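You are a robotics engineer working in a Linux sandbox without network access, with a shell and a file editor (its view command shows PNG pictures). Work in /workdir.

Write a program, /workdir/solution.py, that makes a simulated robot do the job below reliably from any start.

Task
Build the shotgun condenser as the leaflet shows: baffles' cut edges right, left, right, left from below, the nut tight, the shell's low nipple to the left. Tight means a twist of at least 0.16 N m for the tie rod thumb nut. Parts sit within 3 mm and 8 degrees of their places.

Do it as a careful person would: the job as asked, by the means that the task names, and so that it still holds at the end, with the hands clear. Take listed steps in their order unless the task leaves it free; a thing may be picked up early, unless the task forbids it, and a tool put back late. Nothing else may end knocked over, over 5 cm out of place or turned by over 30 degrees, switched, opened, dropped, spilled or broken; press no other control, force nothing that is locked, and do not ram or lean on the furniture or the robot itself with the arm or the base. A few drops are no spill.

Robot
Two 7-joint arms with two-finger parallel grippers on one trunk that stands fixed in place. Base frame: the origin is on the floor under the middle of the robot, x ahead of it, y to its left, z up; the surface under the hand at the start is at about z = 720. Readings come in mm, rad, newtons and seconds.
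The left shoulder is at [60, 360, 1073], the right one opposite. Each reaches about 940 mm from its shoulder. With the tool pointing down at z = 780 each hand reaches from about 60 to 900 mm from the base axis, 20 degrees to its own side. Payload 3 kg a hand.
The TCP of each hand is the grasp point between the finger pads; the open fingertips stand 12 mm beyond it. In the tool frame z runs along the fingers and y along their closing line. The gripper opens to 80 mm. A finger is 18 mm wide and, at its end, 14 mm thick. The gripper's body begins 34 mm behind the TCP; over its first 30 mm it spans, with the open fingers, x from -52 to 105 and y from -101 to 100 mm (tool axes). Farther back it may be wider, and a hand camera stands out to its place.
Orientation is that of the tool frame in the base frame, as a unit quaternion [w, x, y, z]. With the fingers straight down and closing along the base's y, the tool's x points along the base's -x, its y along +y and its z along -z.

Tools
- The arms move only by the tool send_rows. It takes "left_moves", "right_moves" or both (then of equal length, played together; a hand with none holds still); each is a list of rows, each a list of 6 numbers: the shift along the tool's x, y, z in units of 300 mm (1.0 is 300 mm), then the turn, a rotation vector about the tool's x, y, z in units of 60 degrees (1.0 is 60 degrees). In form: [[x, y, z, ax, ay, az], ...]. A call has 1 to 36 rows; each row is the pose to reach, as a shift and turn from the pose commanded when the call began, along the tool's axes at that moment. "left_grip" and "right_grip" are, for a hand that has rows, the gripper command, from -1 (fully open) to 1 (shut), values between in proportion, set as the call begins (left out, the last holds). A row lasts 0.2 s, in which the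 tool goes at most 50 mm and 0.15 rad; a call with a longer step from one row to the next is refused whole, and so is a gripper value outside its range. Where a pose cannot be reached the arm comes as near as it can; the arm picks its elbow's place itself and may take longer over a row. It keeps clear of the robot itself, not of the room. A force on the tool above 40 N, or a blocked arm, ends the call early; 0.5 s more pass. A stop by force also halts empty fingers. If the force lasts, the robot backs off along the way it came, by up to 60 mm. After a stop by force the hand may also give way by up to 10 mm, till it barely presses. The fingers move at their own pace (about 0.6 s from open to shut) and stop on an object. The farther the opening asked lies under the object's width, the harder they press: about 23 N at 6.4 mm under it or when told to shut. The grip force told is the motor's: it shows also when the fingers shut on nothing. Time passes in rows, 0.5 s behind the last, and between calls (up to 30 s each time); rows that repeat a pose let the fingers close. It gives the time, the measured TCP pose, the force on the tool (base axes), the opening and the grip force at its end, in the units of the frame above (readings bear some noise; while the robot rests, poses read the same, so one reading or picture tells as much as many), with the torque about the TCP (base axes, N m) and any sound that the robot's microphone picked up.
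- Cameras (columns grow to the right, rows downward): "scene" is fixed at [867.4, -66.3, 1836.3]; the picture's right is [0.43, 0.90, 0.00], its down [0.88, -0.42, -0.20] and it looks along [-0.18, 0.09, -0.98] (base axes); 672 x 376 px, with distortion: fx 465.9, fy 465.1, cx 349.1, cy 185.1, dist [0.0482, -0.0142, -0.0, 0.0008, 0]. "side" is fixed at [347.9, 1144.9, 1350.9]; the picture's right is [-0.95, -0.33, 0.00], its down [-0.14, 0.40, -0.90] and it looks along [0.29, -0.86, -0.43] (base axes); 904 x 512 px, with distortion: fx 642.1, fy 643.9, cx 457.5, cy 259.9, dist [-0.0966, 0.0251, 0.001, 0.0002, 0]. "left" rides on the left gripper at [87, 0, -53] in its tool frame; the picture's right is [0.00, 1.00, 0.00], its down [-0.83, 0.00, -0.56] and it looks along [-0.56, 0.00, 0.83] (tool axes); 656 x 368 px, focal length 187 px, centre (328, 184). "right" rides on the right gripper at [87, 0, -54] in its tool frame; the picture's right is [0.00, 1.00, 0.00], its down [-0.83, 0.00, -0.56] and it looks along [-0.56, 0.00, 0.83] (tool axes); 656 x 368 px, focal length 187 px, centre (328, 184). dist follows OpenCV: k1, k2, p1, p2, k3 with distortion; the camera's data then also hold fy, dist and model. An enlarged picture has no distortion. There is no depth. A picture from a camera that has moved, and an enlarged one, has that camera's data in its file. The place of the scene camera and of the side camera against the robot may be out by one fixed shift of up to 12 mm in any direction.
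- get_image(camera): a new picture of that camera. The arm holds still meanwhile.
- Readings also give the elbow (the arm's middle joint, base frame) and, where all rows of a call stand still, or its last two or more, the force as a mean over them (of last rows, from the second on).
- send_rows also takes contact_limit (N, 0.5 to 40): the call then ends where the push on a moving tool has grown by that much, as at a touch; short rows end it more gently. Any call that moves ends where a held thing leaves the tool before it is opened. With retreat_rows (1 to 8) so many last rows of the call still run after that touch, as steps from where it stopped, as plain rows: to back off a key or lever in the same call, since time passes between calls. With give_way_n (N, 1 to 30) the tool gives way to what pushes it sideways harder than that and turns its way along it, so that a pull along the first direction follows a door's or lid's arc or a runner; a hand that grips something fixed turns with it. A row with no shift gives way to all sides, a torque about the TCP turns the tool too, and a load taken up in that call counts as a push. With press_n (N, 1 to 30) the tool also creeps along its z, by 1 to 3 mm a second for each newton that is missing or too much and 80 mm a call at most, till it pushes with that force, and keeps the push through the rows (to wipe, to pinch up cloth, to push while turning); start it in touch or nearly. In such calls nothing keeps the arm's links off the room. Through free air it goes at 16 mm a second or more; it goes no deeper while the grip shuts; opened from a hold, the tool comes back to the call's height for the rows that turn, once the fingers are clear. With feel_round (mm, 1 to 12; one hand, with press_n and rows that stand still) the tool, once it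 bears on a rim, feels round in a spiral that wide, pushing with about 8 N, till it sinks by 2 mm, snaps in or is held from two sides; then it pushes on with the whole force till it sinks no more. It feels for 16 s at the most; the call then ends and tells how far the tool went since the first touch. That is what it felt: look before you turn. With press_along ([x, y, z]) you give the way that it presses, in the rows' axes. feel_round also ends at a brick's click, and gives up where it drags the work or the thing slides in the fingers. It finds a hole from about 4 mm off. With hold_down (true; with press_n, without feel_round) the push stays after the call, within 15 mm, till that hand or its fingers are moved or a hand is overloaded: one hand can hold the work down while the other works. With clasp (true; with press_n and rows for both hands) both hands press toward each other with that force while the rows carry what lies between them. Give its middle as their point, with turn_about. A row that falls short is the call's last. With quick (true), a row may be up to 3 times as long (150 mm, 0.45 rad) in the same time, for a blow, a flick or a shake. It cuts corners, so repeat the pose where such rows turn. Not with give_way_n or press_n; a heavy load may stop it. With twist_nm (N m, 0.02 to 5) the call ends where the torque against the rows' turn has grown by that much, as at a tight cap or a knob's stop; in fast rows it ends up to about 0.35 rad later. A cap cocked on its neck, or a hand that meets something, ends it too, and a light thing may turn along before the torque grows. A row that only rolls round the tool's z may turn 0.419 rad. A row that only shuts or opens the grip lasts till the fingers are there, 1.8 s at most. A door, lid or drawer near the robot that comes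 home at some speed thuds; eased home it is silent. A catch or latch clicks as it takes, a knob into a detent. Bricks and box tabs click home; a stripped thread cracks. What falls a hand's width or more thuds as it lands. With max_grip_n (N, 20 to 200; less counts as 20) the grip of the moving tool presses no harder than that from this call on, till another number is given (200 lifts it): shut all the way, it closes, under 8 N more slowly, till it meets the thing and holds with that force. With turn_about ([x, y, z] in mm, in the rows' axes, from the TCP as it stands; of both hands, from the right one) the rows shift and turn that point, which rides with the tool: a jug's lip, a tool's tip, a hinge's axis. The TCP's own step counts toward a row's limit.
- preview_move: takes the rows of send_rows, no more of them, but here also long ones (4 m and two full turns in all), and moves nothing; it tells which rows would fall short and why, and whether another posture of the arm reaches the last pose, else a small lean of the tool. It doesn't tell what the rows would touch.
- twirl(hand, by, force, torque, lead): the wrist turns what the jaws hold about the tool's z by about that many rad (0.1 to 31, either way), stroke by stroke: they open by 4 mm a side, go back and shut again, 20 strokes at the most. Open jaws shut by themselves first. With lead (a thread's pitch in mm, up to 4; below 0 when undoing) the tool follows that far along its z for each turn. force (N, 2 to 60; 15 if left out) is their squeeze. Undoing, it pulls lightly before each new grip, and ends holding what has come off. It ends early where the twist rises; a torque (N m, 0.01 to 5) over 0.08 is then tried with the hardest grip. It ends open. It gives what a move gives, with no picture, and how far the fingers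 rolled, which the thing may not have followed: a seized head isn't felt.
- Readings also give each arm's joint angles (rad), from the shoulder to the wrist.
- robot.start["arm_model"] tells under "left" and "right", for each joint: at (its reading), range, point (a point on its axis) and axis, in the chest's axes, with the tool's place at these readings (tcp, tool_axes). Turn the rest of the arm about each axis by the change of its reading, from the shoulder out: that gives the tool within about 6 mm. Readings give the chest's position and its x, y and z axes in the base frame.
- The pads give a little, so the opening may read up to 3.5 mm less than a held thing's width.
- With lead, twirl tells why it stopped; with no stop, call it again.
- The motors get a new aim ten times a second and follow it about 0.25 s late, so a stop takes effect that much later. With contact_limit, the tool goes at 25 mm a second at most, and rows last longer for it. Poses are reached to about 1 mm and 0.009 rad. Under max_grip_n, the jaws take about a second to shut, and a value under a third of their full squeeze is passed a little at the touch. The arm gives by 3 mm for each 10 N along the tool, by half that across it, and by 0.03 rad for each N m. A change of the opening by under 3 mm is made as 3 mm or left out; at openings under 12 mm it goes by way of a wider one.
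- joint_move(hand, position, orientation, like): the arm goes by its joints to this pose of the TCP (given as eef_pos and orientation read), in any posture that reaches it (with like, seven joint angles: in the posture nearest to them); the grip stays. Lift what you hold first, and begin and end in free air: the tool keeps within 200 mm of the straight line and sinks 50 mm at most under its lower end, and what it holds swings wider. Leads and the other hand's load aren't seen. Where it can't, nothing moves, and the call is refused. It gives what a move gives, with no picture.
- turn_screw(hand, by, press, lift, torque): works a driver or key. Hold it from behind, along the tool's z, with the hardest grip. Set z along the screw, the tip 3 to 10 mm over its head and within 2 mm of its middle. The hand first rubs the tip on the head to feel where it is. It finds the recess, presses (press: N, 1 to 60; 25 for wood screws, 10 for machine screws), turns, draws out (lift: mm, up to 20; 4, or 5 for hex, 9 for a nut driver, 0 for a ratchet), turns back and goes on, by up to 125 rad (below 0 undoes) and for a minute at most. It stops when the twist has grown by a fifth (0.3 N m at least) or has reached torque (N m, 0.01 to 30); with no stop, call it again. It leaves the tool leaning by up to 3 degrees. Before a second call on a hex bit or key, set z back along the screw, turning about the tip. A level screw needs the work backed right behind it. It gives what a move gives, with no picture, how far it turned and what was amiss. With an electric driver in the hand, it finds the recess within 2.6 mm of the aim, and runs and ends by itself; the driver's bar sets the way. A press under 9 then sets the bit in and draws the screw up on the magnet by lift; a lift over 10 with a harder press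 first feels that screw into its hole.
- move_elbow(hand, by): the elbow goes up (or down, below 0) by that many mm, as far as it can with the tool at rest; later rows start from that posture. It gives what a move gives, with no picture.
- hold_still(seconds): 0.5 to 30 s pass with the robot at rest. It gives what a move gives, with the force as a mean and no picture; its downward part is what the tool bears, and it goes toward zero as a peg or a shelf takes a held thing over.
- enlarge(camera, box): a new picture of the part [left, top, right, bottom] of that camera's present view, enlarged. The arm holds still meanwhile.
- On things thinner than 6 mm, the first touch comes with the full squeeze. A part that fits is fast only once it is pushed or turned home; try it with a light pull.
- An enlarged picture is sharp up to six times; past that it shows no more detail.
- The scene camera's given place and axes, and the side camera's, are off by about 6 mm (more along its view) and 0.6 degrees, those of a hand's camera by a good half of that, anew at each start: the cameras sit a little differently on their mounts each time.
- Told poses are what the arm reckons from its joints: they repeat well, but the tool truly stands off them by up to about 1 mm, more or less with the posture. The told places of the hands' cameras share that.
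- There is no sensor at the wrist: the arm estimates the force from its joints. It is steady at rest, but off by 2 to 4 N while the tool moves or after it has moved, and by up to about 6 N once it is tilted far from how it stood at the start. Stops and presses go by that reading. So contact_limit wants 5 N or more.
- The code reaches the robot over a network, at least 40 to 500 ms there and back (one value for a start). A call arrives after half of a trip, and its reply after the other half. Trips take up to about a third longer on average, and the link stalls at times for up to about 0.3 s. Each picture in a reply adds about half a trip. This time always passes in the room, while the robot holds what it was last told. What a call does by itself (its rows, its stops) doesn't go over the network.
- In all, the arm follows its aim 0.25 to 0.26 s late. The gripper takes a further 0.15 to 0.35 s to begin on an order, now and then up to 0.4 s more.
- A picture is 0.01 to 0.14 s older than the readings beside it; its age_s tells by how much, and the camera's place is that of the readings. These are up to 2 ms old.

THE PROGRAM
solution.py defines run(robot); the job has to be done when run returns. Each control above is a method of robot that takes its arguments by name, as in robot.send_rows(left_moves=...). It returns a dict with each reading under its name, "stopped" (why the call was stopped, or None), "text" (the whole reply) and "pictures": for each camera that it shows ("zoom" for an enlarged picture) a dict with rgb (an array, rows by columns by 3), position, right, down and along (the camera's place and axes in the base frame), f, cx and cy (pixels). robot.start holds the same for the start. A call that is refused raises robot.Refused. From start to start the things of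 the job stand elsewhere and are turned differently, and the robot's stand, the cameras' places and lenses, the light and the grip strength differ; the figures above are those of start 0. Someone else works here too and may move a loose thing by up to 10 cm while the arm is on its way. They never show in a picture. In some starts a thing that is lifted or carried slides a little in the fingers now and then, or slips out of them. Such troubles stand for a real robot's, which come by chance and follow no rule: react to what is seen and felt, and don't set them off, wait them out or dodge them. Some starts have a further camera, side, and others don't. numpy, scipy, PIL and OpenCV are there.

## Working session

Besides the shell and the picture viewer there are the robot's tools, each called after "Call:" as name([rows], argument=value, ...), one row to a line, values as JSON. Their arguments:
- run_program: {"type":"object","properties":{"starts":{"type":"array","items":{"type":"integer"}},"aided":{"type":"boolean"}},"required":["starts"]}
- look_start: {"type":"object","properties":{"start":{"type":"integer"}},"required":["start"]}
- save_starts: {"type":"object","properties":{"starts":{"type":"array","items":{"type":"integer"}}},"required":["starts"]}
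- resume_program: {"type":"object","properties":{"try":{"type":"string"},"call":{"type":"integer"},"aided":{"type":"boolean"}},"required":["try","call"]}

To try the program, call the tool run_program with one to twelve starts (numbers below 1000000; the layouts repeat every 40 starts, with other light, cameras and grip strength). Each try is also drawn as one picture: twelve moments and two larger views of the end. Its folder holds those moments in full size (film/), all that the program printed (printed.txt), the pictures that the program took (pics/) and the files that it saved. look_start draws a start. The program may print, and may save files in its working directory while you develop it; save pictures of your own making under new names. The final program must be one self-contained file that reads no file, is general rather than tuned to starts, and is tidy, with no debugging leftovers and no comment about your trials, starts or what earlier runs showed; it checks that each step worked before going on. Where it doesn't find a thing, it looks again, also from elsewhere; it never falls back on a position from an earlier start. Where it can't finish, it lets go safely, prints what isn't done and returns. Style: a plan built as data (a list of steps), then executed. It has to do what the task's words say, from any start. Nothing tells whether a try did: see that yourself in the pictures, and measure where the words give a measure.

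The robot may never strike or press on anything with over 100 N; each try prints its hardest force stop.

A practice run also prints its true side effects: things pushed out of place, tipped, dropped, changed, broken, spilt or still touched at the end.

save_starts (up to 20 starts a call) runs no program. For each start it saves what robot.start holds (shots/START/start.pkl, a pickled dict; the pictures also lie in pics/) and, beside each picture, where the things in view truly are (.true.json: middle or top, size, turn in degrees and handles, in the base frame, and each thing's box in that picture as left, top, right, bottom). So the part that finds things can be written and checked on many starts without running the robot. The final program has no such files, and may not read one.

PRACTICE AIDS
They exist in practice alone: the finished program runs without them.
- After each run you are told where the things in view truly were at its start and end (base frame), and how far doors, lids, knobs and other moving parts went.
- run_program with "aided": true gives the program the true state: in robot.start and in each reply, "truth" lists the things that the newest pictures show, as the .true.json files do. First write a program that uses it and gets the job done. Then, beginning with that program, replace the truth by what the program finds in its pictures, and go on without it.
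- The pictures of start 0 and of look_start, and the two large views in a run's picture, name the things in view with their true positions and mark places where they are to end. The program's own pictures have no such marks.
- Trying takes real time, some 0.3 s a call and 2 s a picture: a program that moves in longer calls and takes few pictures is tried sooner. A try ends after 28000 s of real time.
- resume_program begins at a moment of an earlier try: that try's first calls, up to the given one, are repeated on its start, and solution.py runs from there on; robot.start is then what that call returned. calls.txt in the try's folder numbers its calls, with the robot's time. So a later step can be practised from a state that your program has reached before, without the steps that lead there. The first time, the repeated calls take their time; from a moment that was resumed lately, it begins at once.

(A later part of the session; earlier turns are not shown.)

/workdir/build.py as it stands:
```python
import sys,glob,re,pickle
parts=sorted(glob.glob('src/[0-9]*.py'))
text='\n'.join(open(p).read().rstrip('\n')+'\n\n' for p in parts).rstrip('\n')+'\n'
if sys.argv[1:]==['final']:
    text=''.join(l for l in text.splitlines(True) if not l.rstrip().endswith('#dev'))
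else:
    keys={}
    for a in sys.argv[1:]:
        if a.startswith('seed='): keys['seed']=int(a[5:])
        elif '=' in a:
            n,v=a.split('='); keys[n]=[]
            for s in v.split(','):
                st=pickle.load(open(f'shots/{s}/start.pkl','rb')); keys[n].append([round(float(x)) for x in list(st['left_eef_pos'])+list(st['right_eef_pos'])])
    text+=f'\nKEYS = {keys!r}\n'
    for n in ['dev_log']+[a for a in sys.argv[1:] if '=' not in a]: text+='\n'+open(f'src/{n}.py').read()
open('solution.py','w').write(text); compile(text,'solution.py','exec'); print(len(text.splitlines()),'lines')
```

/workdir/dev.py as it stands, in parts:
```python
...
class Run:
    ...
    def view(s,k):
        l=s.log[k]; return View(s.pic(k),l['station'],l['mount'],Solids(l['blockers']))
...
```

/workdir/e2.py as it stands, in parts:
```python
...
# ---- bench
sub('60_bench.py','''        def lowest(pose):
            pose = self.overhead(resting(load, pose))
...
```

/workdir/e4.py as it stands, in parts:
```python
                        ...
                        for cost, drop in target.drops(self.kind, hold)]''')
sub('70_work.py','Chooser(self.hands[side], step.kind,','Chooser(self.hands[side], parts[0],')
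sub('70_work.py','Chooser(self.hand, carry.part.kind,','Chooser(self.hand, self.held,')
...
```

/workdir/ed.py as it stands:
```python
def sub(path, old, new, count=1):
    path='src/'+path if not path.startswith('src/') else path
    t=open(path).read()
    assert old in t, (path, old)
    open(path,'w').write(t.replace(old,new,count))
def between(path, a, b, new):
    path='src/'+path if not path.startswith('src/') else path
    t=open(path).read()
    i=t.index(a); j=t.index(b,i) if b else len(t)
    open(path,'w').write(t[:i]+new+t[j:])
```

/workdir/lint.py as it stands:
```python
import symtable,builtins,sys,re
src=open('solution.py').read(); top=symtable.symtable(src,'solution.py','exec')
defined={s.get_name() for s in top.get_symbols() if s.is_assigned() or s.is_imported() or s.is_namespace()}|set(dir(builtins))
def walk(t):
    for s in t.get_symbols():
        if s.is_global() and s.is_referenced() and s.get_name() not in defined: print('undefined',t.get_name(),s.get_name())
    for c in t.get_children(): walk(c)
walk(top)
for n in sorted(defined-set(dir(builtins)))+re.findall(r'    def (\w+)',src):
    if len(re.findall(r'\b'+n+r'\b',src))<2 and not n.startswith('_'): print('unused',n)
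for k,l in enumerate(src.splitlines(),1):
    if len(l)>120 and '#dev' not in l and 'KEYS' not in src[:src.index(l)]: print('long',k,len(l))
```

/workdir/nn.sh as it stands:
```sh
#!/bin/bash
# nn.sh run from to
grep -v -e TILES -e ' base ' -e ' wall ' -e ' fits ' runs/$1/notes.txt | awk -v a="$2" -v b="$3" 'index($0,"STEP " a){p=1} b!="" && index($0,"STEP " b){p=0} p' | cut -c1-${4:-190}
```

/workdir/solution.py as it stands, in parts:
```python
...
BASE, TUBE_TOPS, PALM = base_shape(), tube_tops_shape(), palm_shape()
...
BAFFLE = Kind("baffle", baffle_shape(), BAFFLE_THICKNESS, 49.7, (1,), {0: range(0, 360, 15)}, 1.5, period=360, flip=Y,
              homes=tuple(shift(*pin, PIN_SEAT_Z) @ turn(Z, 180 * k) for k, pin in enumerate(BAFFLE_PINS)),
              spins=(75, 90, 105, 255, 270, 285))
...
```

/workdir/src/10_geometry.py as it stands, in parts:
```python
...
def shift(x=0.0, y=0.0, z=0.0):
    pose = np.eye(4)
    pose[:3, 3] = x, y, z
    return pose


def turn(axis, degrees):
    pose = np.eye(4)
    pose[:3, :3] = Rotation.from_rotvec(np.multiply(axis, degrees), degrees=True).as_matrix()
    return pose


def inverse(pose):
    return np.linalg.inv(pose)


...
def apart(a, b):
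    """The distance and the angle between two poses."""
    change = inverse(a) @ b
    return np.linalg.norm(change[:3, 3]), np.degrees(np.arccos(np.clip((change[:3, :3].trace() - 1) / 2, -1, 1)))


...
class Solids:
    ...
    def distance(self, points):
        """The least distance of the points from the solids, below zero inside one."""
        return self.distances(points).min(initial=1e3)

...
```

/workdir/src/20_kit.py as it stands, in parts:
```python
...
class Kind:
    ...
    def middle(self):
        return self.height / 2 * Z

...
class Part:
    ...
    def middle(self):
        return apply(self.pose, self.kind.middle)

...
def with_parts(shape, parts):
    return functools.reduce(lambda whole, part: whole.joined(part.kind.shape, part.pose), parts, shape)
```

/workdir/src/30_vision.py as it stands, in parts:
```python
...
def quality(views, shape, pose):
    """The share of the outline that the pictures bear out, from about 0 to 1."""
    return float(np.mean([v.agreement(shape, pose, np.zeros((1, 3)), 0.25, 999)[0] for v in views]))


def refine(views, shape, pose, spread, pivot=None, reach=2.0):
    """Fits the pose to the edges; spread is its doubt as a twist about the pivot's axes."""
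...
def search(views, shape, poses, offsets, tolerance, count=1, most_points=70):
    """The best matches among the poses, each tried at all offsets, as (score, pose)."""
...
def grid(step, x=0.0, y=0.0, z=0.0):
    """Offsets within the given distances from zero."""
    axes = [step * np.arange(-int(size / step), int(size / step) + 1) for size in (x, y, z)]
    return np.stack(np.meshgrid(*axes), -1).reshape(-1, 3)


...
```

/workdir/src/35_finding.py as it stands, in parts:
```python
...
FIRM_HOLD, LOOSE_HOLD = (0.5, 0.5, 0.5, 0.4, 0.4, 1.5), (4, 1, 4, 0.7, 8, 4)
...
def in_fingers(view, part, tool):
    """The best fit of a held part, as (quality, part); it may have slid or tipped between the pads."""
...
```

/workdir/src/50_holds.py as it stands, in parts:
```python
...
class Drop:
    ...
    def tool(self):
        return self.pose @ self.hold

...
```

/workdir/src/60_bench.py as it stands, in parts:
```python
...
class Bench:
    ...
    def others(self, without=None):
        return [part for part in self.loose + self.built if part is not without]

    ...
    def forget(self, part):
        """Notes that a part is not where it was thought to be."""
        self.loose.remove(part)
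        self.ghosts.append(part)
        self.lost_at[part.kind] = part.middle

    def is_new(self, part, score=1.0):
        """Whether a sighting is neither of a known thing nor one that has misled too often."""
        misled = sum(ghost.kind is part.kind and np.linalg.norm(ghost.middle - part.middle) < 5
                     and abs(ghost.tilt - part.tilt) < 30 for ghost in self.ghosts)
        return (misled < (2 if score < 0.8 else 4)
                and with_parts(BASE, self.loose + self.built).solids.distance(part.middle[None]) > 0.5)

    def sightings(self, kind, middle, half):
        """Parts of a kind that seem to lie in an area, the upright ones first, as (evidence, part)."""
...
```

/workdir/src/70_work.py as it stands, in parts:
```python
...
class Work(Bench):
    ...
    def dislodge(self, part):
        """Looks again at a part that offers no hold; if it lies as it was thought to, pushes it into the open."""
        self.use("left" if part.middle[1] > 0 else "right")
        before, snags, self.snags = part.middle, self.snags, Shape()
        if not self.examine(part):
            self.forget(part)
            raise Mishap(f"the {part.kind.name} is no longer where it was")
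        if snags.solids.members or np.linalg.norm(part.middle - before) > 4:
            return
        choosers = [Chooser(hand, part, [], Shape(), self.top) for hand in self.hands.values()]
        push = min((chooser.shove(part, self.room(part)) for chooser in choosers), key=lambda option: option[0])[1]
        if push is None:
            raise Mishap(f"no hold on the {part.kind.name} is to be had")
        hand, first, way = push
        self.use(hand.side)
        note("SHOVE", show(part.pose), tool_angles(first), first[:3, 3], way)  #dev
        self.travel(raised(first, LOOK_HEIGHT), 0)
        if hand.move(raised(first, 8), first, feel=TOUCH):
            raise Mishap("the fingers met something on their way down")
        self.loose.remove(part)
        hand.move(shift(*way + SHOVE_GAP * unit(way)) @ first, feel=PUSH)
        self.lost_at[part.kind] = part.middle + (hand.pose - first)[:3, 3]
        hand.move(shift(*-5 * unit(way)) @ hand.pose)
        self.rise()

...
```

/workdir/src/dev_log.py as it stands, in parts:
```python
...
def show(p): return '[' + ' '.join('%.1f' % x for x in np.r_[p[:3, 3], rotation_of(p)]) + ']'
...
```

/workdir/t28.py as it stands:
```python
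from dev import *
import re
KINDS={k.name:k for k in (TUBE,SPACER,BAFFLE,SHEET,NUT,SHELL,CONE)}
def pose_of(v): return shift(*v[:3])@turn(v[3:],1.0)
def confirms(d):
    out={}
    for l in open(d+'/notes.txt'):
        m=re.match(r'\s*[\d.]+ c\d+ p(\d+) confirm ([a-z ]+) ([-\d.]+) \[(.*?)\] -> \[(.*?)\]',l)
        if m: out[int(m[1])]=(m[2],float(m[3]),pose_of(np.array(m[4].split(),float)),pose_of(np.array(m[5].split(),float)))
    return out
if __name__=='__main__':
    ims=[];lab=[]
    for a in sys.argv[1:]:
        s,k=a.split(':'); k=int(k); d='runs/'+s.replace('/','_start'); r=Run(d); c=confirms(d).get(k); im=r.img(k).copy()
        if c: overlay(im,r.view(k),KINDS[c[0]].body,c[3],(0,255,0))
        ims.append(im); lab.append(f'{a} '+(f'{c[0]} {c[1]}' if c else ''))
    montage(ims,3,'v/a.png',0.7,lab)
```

```bash
cd /workdir && python3 - <<'EOF'
from ed import *
sub('60_bench.py','''        return (misled < (2 if score < 0.8 else 4)
                and with_parts(BASE, self.loose + self.built).solids.distance(part.middle[None]) > 0.5)
''','''        return (misled < (2 if score < 0.8 else 4)
                and all(np.linalg.norm(other.middle - part.middle) > 6 for other in self.others())
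                and with_parts(BASE, self.others()).solids.distance(part.middle[None]) > 0.5)
''')
sub('70_work.py','''        if push is None:
            raise''','''        if push is None:
            self.forget(part)
            raise''')
EOF
./nn.sh 015_start8 "tube 2" "tube 3" 200 | grep -v -e leads -e "confirm" -e convey | head -40; echo; grep -B7 -A4 "STOP.*40\|STOP.*force" runs/015_start6/notes.txt | grep -v -e " base " -e " fits " | cut -c1-200 | head -40
```

```text
 163.4 c91 p49 STEP tube 2
 163.4 c91 p49 choose 13.68 left [80.1 180.3 0.0 0.0 -0.0 -0.0] pick [-15.00 0.00 0.00] hold [0.00 0.00 101.00] 0 open 24.7 drop [-60.00 -0.00 0.00] [11.00 -11.00 36.00] seat 0
 182.7 c95 p50 gap 12.1 34.7
 187.6 c99 p51 miss [0.37 -0.23 111.19] [0.02 -0.23 0.07]
 192.4 c103 p52 miss [0.05 0.47 0.18] [-0.06 -0.26 -0.00]
 197.6 c104 p52 TOLD send_rows ["stopped in row 9 (left hand): the force on the tool changed by as much as was asked; the commanded pose now lies on the row's line, as far along as th"]
 197.6 c104 p52 STOP send_rows stopped in row 9 (left hand): the force on the tool changed by as much
 197.6 c104 p52 lowered 11.58 [-1.1, 0.3, -0.2]
 215.7 c105 p52 TOLD send_rows ['the left tool went since the first touch: [1.0, -2.2, -1.9]']
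 215.7 c105 p52 FEEL ['the left tool went since the first touch: [1.0, -2.2, -1.9]']
 215.7 c108 p53 before release [1.81 -3.19 -1.05] [0.87 0.93 2.74]
 215.7 c108 p53 MISHAP the part has not gone on
 215.7 c108 p53 AT [14.00 -15.00 87.00] low 35
 222.0 c110 p53 SHORT [13.6 -13.6 265.1 -89.4 -156.1 0.3] [13.5 -12.6 259.8 -89.9 -155.5 0.9] 0 [0.305, 0.859, 0.471, 1.051, -0.351, 1.316, -0.328]
 222.0 c110 p53 MISHAP the arm fell short
 222.0 c110 p53 AT [13.00 -14.00 212.00] low 160
 224.8 c112 p53 replan [135.00 1.16 0.07] [11.0 -11.0 36.0 0.0 0.0 152.4] True
 231.8 c117 p54 miss [1.39 -3.22 112.46] [-0.39 -0.25 -0.55]
 236.4 c121 p55 miss [-1.02 -0.03 -0.18] [0.10 0.02 -0.07]
 242.4 c122 p55 lowered -0.09 [-3.5, 1.9, 6.7]
 242.4 c124 p56 still held 0.88
 247.9 c129 p57 seat 0.89[-0.2 -0.2 0.2 0.0 -0.1 -0.0] 0.89[-0.2 -0.2 0.2 0.0 -0.1 -0.0]

 613.0 c418 p179 confirm spacer 0.4 [-4.1 135.2 23.0 -77.1 63.9 77.1] -> [-6.3 143.2 16.0 -0.0 0.0 0.0]
 613.0 c419 p180 confirm spacer 0.52 [-180.7 252.4 7.0 -0.1 90.0 0.1] -> [-179.5 271.5 6.0 0.0 88.6 -0.0]
 613.0 c420 p181 confirm spacer 0.49 [-8.1 214.4 23.0 -64.6 72.2 64.6] -> [-6.8 219.6 16.0 -0.0 -0.0 -0.0]
 642.4 c422 p182 confirm spacer 0.74 [-95.1 322.7 7.0 -102.9 39.3 102.9] -> [-107.5 322.4 7.0 -37.5 84.2 37.5]
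 642.4 c422 p182 choose 116.63 left [-107.5 322.4 7.0 -37.5 84.2 37.5] pick [-132.00 -45.00 -0.00] hold [-8.80 -0.00 14.60] 45 open 20.4 drop [-0.00 45.00 -0.00] [-0.00 0.00 143.50] seat 0
 652.2 c425 p183 confirm spacer 0.65 [-107.5 322.4 7.0 -37.5 84.2 37.5] -> [-107.6 321.9 7.0 -38.0 84.1 38.0]
 656.3 c426 p183 TOLD send_rows ['stopped in row 3 (left hand): the force on the tool passed its limit at 40 N (the readings are from after the stop); the commanded pose is now the mea']
 656.3 c426 p183 STOP send_rows stopped in row 3 (left hand): the force on the tool passed its limit a
 657.5 c427 p183 gap 13.7 40.4
 657.5 c427 p183 convey [45, 46, 46, 46, 46, 47, 47, 47, 47, 51, 52, 52, 52, 52, 53, 56, 56, 57, 107, 152, 173, 183, 188, 188, 188]
```

```bash
cd /workdir && ./nn.sh 015_start23 "thumb nut on" "shell" 260 | grep -v -e leads -e convey | head -50
```

```text
 493.6 c325 p113 STEP thumb nut on the rod
 493.6 c325 p113 choose 15.54 right [-19.9 -403.9 0.0 0.0 -0.0 -0.0] pick [15.00 8.00 -0.00] hold [-0.90 -0.30 16.90] 8 open 35.0 drop [30.00 8.00 0.00] [0.00 0.00 144.50] seat 0
 499.9 c327 p114 confirm thumb nut 0.91 [-19.9 -403.9 0.0 0.0 -0.0 -0.0] -> [-20.6 -404.2 0.0 0.0 -0.0 0.0]
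 504.2 c329 p114 gap 21.8 41.2
 510.0 c333 p115 miss [0.42 0.32 7.15] [-0.23 -0.02 0.27]
 513.7 c334 p115 lowered 0.0 [-0.7, 0.1, 0.4]
 513.7 c336 p116 still held 0.85
 517.2 c341 p117 seat 0.78[-0.5 -0.1 -0.1 0.1 -0.1 -0.0] 0.78[-0.5 -0.1 -0.1 0.1 -0.1 -0.0]
 517.2 c341 p117 STEP thumb nut tight
 595.8 c348 p118 TOLD twirl ['fingers rolled: 19.199', 'strokes: 7']
 595.8 c348 p118 twirl [0.2 0.7 154.4 164.9 -71.7 3.1] 34.8 ['fingers rolled: 19.199', 'strokes: 7']
 666.9 c351 p118 twirl [0.4 0.7 156.3 169.5 -56.8 3.5] 35.2 ['fingers rolled: 19.024', 'strokes: 7']
 737.7 c354 p118 twirl [1.5 0.2 158.3 166.0 -69.0 2.4] 34.2 ['fingers rolled: 16.057', 'strokes: 6']
 806.7 c357 p118 twirl [0.5 -0.1 159.2 170.7 -56.4 3.1] 34.8 ['fingers rolled: 15.882', 'strokes: 6']
 876.4 c360 p118 twirl [0.5 -0.2 156.8 170.2 -56.4 3.5] 34.8 ['fingers rolled: 15.882', 'strokes: 6']
 892.5 c364 p118 roll 0.6 89.59 21.6 41.1 [0.16, 0.08, 0.35] None
 895.1 c369 p119 seat 0.70[-0.1 0.0 -0.2 0.1 0.1 0.0] 0.70[-0.1 0.0 -0.2 0.1 0.1 0.0]
 895.1 c369 p119 MISHAP the nut is not tight on the tube sheet
 933.7 c376 p120 TOLD twirl ['stopped: the twist at the wrist rose to the torque asked for']
 933.7 c376 p120 STOP twirl the twist at the wrist rose to the torque asked for
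 933.7 c376 p120 twirl [0.0 -0.1 155.7 171.3 51.4 2.4] 34.8 ['fingers rolled: 5.219', 'strokes: 4', 'stopped: the twist at the wrist rose to the torque asked for']
 993.0 c378 p120 STOP twirl the twist at the wrist rose to the torque asked for
 993.0 c378 p120 twirl [-0.1 -0.1 157.8 -52.2 170.8 -1.6] 34.8 ['fingers rolled: 8.36', 'strokes: 7', 'stopped: the twist at the wrist rose to the torque asked for']
1005.8 c381 p120 roll 0.6 89.66 21.6 41.2 [-0.08, 0.25, 0.17] None
1008.5 c386 p121 seat 0.68[0.2 -0.0 -0.2 -0.1 -0.1 0.0] 0.68[0.2 -0.0 -0.2 -0.1 -0.1 0.0]
```

```bash
cd /workdir && cat > t41.py <<'EOF'
from t28 import *
n=0; worst=[]
for d in sorted(glob.glob('runs/015_start*'))[int(sys.argv[1])::2]:
    r=Run(d); fits={int(m[1]) for l in open(d+'/notes.txt') if (m:=re.match(r'\s*[\d.]+ c\d+ p(\d+) fits',l))}
    for k,l in enumerate(r.log):
        e=l['extra']
        if k in fits and 'held' in e:
            v=r.view(k); kind=KINDS[e['held'][0]]; s,p=in_fingers(v,Part(kind,e['prior']),l['pose']); a=apart(p.pose,e['held'][1]); n+=1
            if a[0]>0.5 or a[1]>1: worst.append((d[5:],k,kind.name,round(s,2),round(quality([v],kind.body,e['held'][1]),2),np.round(a,1)))
print(n,worst)
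EOF
time (python3 t41.py 0 & python3 t41.py 1; wait); python3 build.py inject=2,7,27 seed=3; python3 lint.py; rm -rf bak/src_016; cp -r src bak/src_016
```

```text
151 [('015_start4', 121, 'baffle', 0.42, 0.69, array([1. , 2.9]))]
158 [('015_start1', 110, 'spacer', 0.74, 0.84, array([0.4, 1.8])), ('015_start8', 53, 'tube', 0.87, 0.87, array([2.9, 0.6]))]
2143 lines
undefined top self
undefined top part
long 2065 134
real	1m35.966s
user	2m58.128s
sys	0m2.602s
```

```bash
cd /workdir && grep -n "p121 \|p122 \|p120 " runs/015_start4/notes.txt | cut -c1-260; cat > t42.py <<'EOF'
from t28 import *
r=Run('runs/015_start4'); k=121; l=r.log[k]; e=l['extra']; v=r.view(k); tool=l['pose']; part=Part(BAFFLE,e['prior']); shape=BAFFLE.body
pivot=tool@shift(z=4); tips=np.arange(-60,60.1,3); poses=[pivot@turn(Y,t)@inverse(pivot)@part.pose for t in tips]
print('true',show(inverse(pivot)@e['held'][1]@inverse(part.pose)@pivot))
for s,p in search([v],shape,poses,grid(1.0,10,0,14)@tool[:3,:3].T,1.0,most_points=120)[:6]:
    f=refine([v],shape,p,LOOSE_HOLD,pivot); f2=refine([v],shape,f,LOOSE_HOLD,pivot)
    print(round(s,2),show(inverse(pivot)@p@inverse(part.pose)@pivot),round(quality([v],shape,f),2),show(inverse(pivot)@f@inverse(part.pose)@pivot),round(quality([v],shape,f2),2))
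EOF
python3 t42.py
```

```text
267: 463.6 c315 p120 confirm baffle 0.8 [1.8 277.5 9.1 20.9 0.7 6.0] -> [0.3 276.9 8.8 20.9 0.6 5.8]
268: 468.9 c317 p120 gap 48.8 21.2
269: 468.9 c317 p120 convey [57, 57, 57, 57, 57, 70, 124, 167, 177, 177, 177]
270: 473.3 c321 p121 fits 0.69[-0.9 -0.5 -0.9 -0.0 -0.2 -0.0] 0.43[-1.2 -0.2 0.5 -1.4 -2.3 2.3] 0.25[-8.3 0.6 4.8 1.2 0.3 1.3]
271: 473.3 c321 p121 base 0.76 [-1.31 -1.53 0.68] [-0.07 -0.11 -0.05]
272: 473.3 c321 p121 twist 0.88 -0.15
273: 473.3 c321 p121 miss [2.29 1.70 11.45] [-0.24 0.09 0.33]
274: 475.6 c325 p122 fits 0.73[-0.0 -0.0 0.0 0.0 -0.0 0.0] 0.73[-0.0 -0.0 0.0 0.0 -0.0 0.0] 0.37[-4.3 -0.5 3.9 -0.6 -4.3 -1.6]
275: 475.6 c325 p122 base 0.75 [-1.28 -0.90 0.87] [-0.07 -0.08 -0.13]
276: 475.6 c325 p122 twist 0.87 -0.2
277: 475.6 c325 p122 miss [0.19 -0.13 0.24] [-0.22 0.08 -0.11]
278: 480.9 c326 p122 lowered 0.0 [1.5, -0.1, 1.1]
true [-0.9 -0.5 -0.9 -0.  -0.2 -0. ]
0.62 [-9.  0.  6. -0. -3. -0.] 0.25 [-7.4  0.5  4.7 -0.2 -2.6  1.5] 0.33
0.61 [-8.  0.  5. -0. -0. -0.] 0.31 [-4.   0.4  2.   1.3  2.7  0.4] 0.29
0.6 [-5.  0.  3. -0.  3. -0.] 0.28 [-2.5 -0.1  1.   0.4  3.7  0.8] 0.28
0.59 [-2.  0.  1. -0. -6.  0.] 0.69 [-0.9 -0.5 -0.9 -0.  -0.2 -0. ] 0.69
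0.55 [-8.  0.  4. -0.  6. -0.] 0.3 [-7.6 -0.3  3.5 -1.4  4.9 -0.7] 0.27
0.52 [ -9.   0. -10.  -0.  27.  -0.] 0.15 [ -6.    0.3 -11.3   0.2  27.5   0.9] 0.26
```

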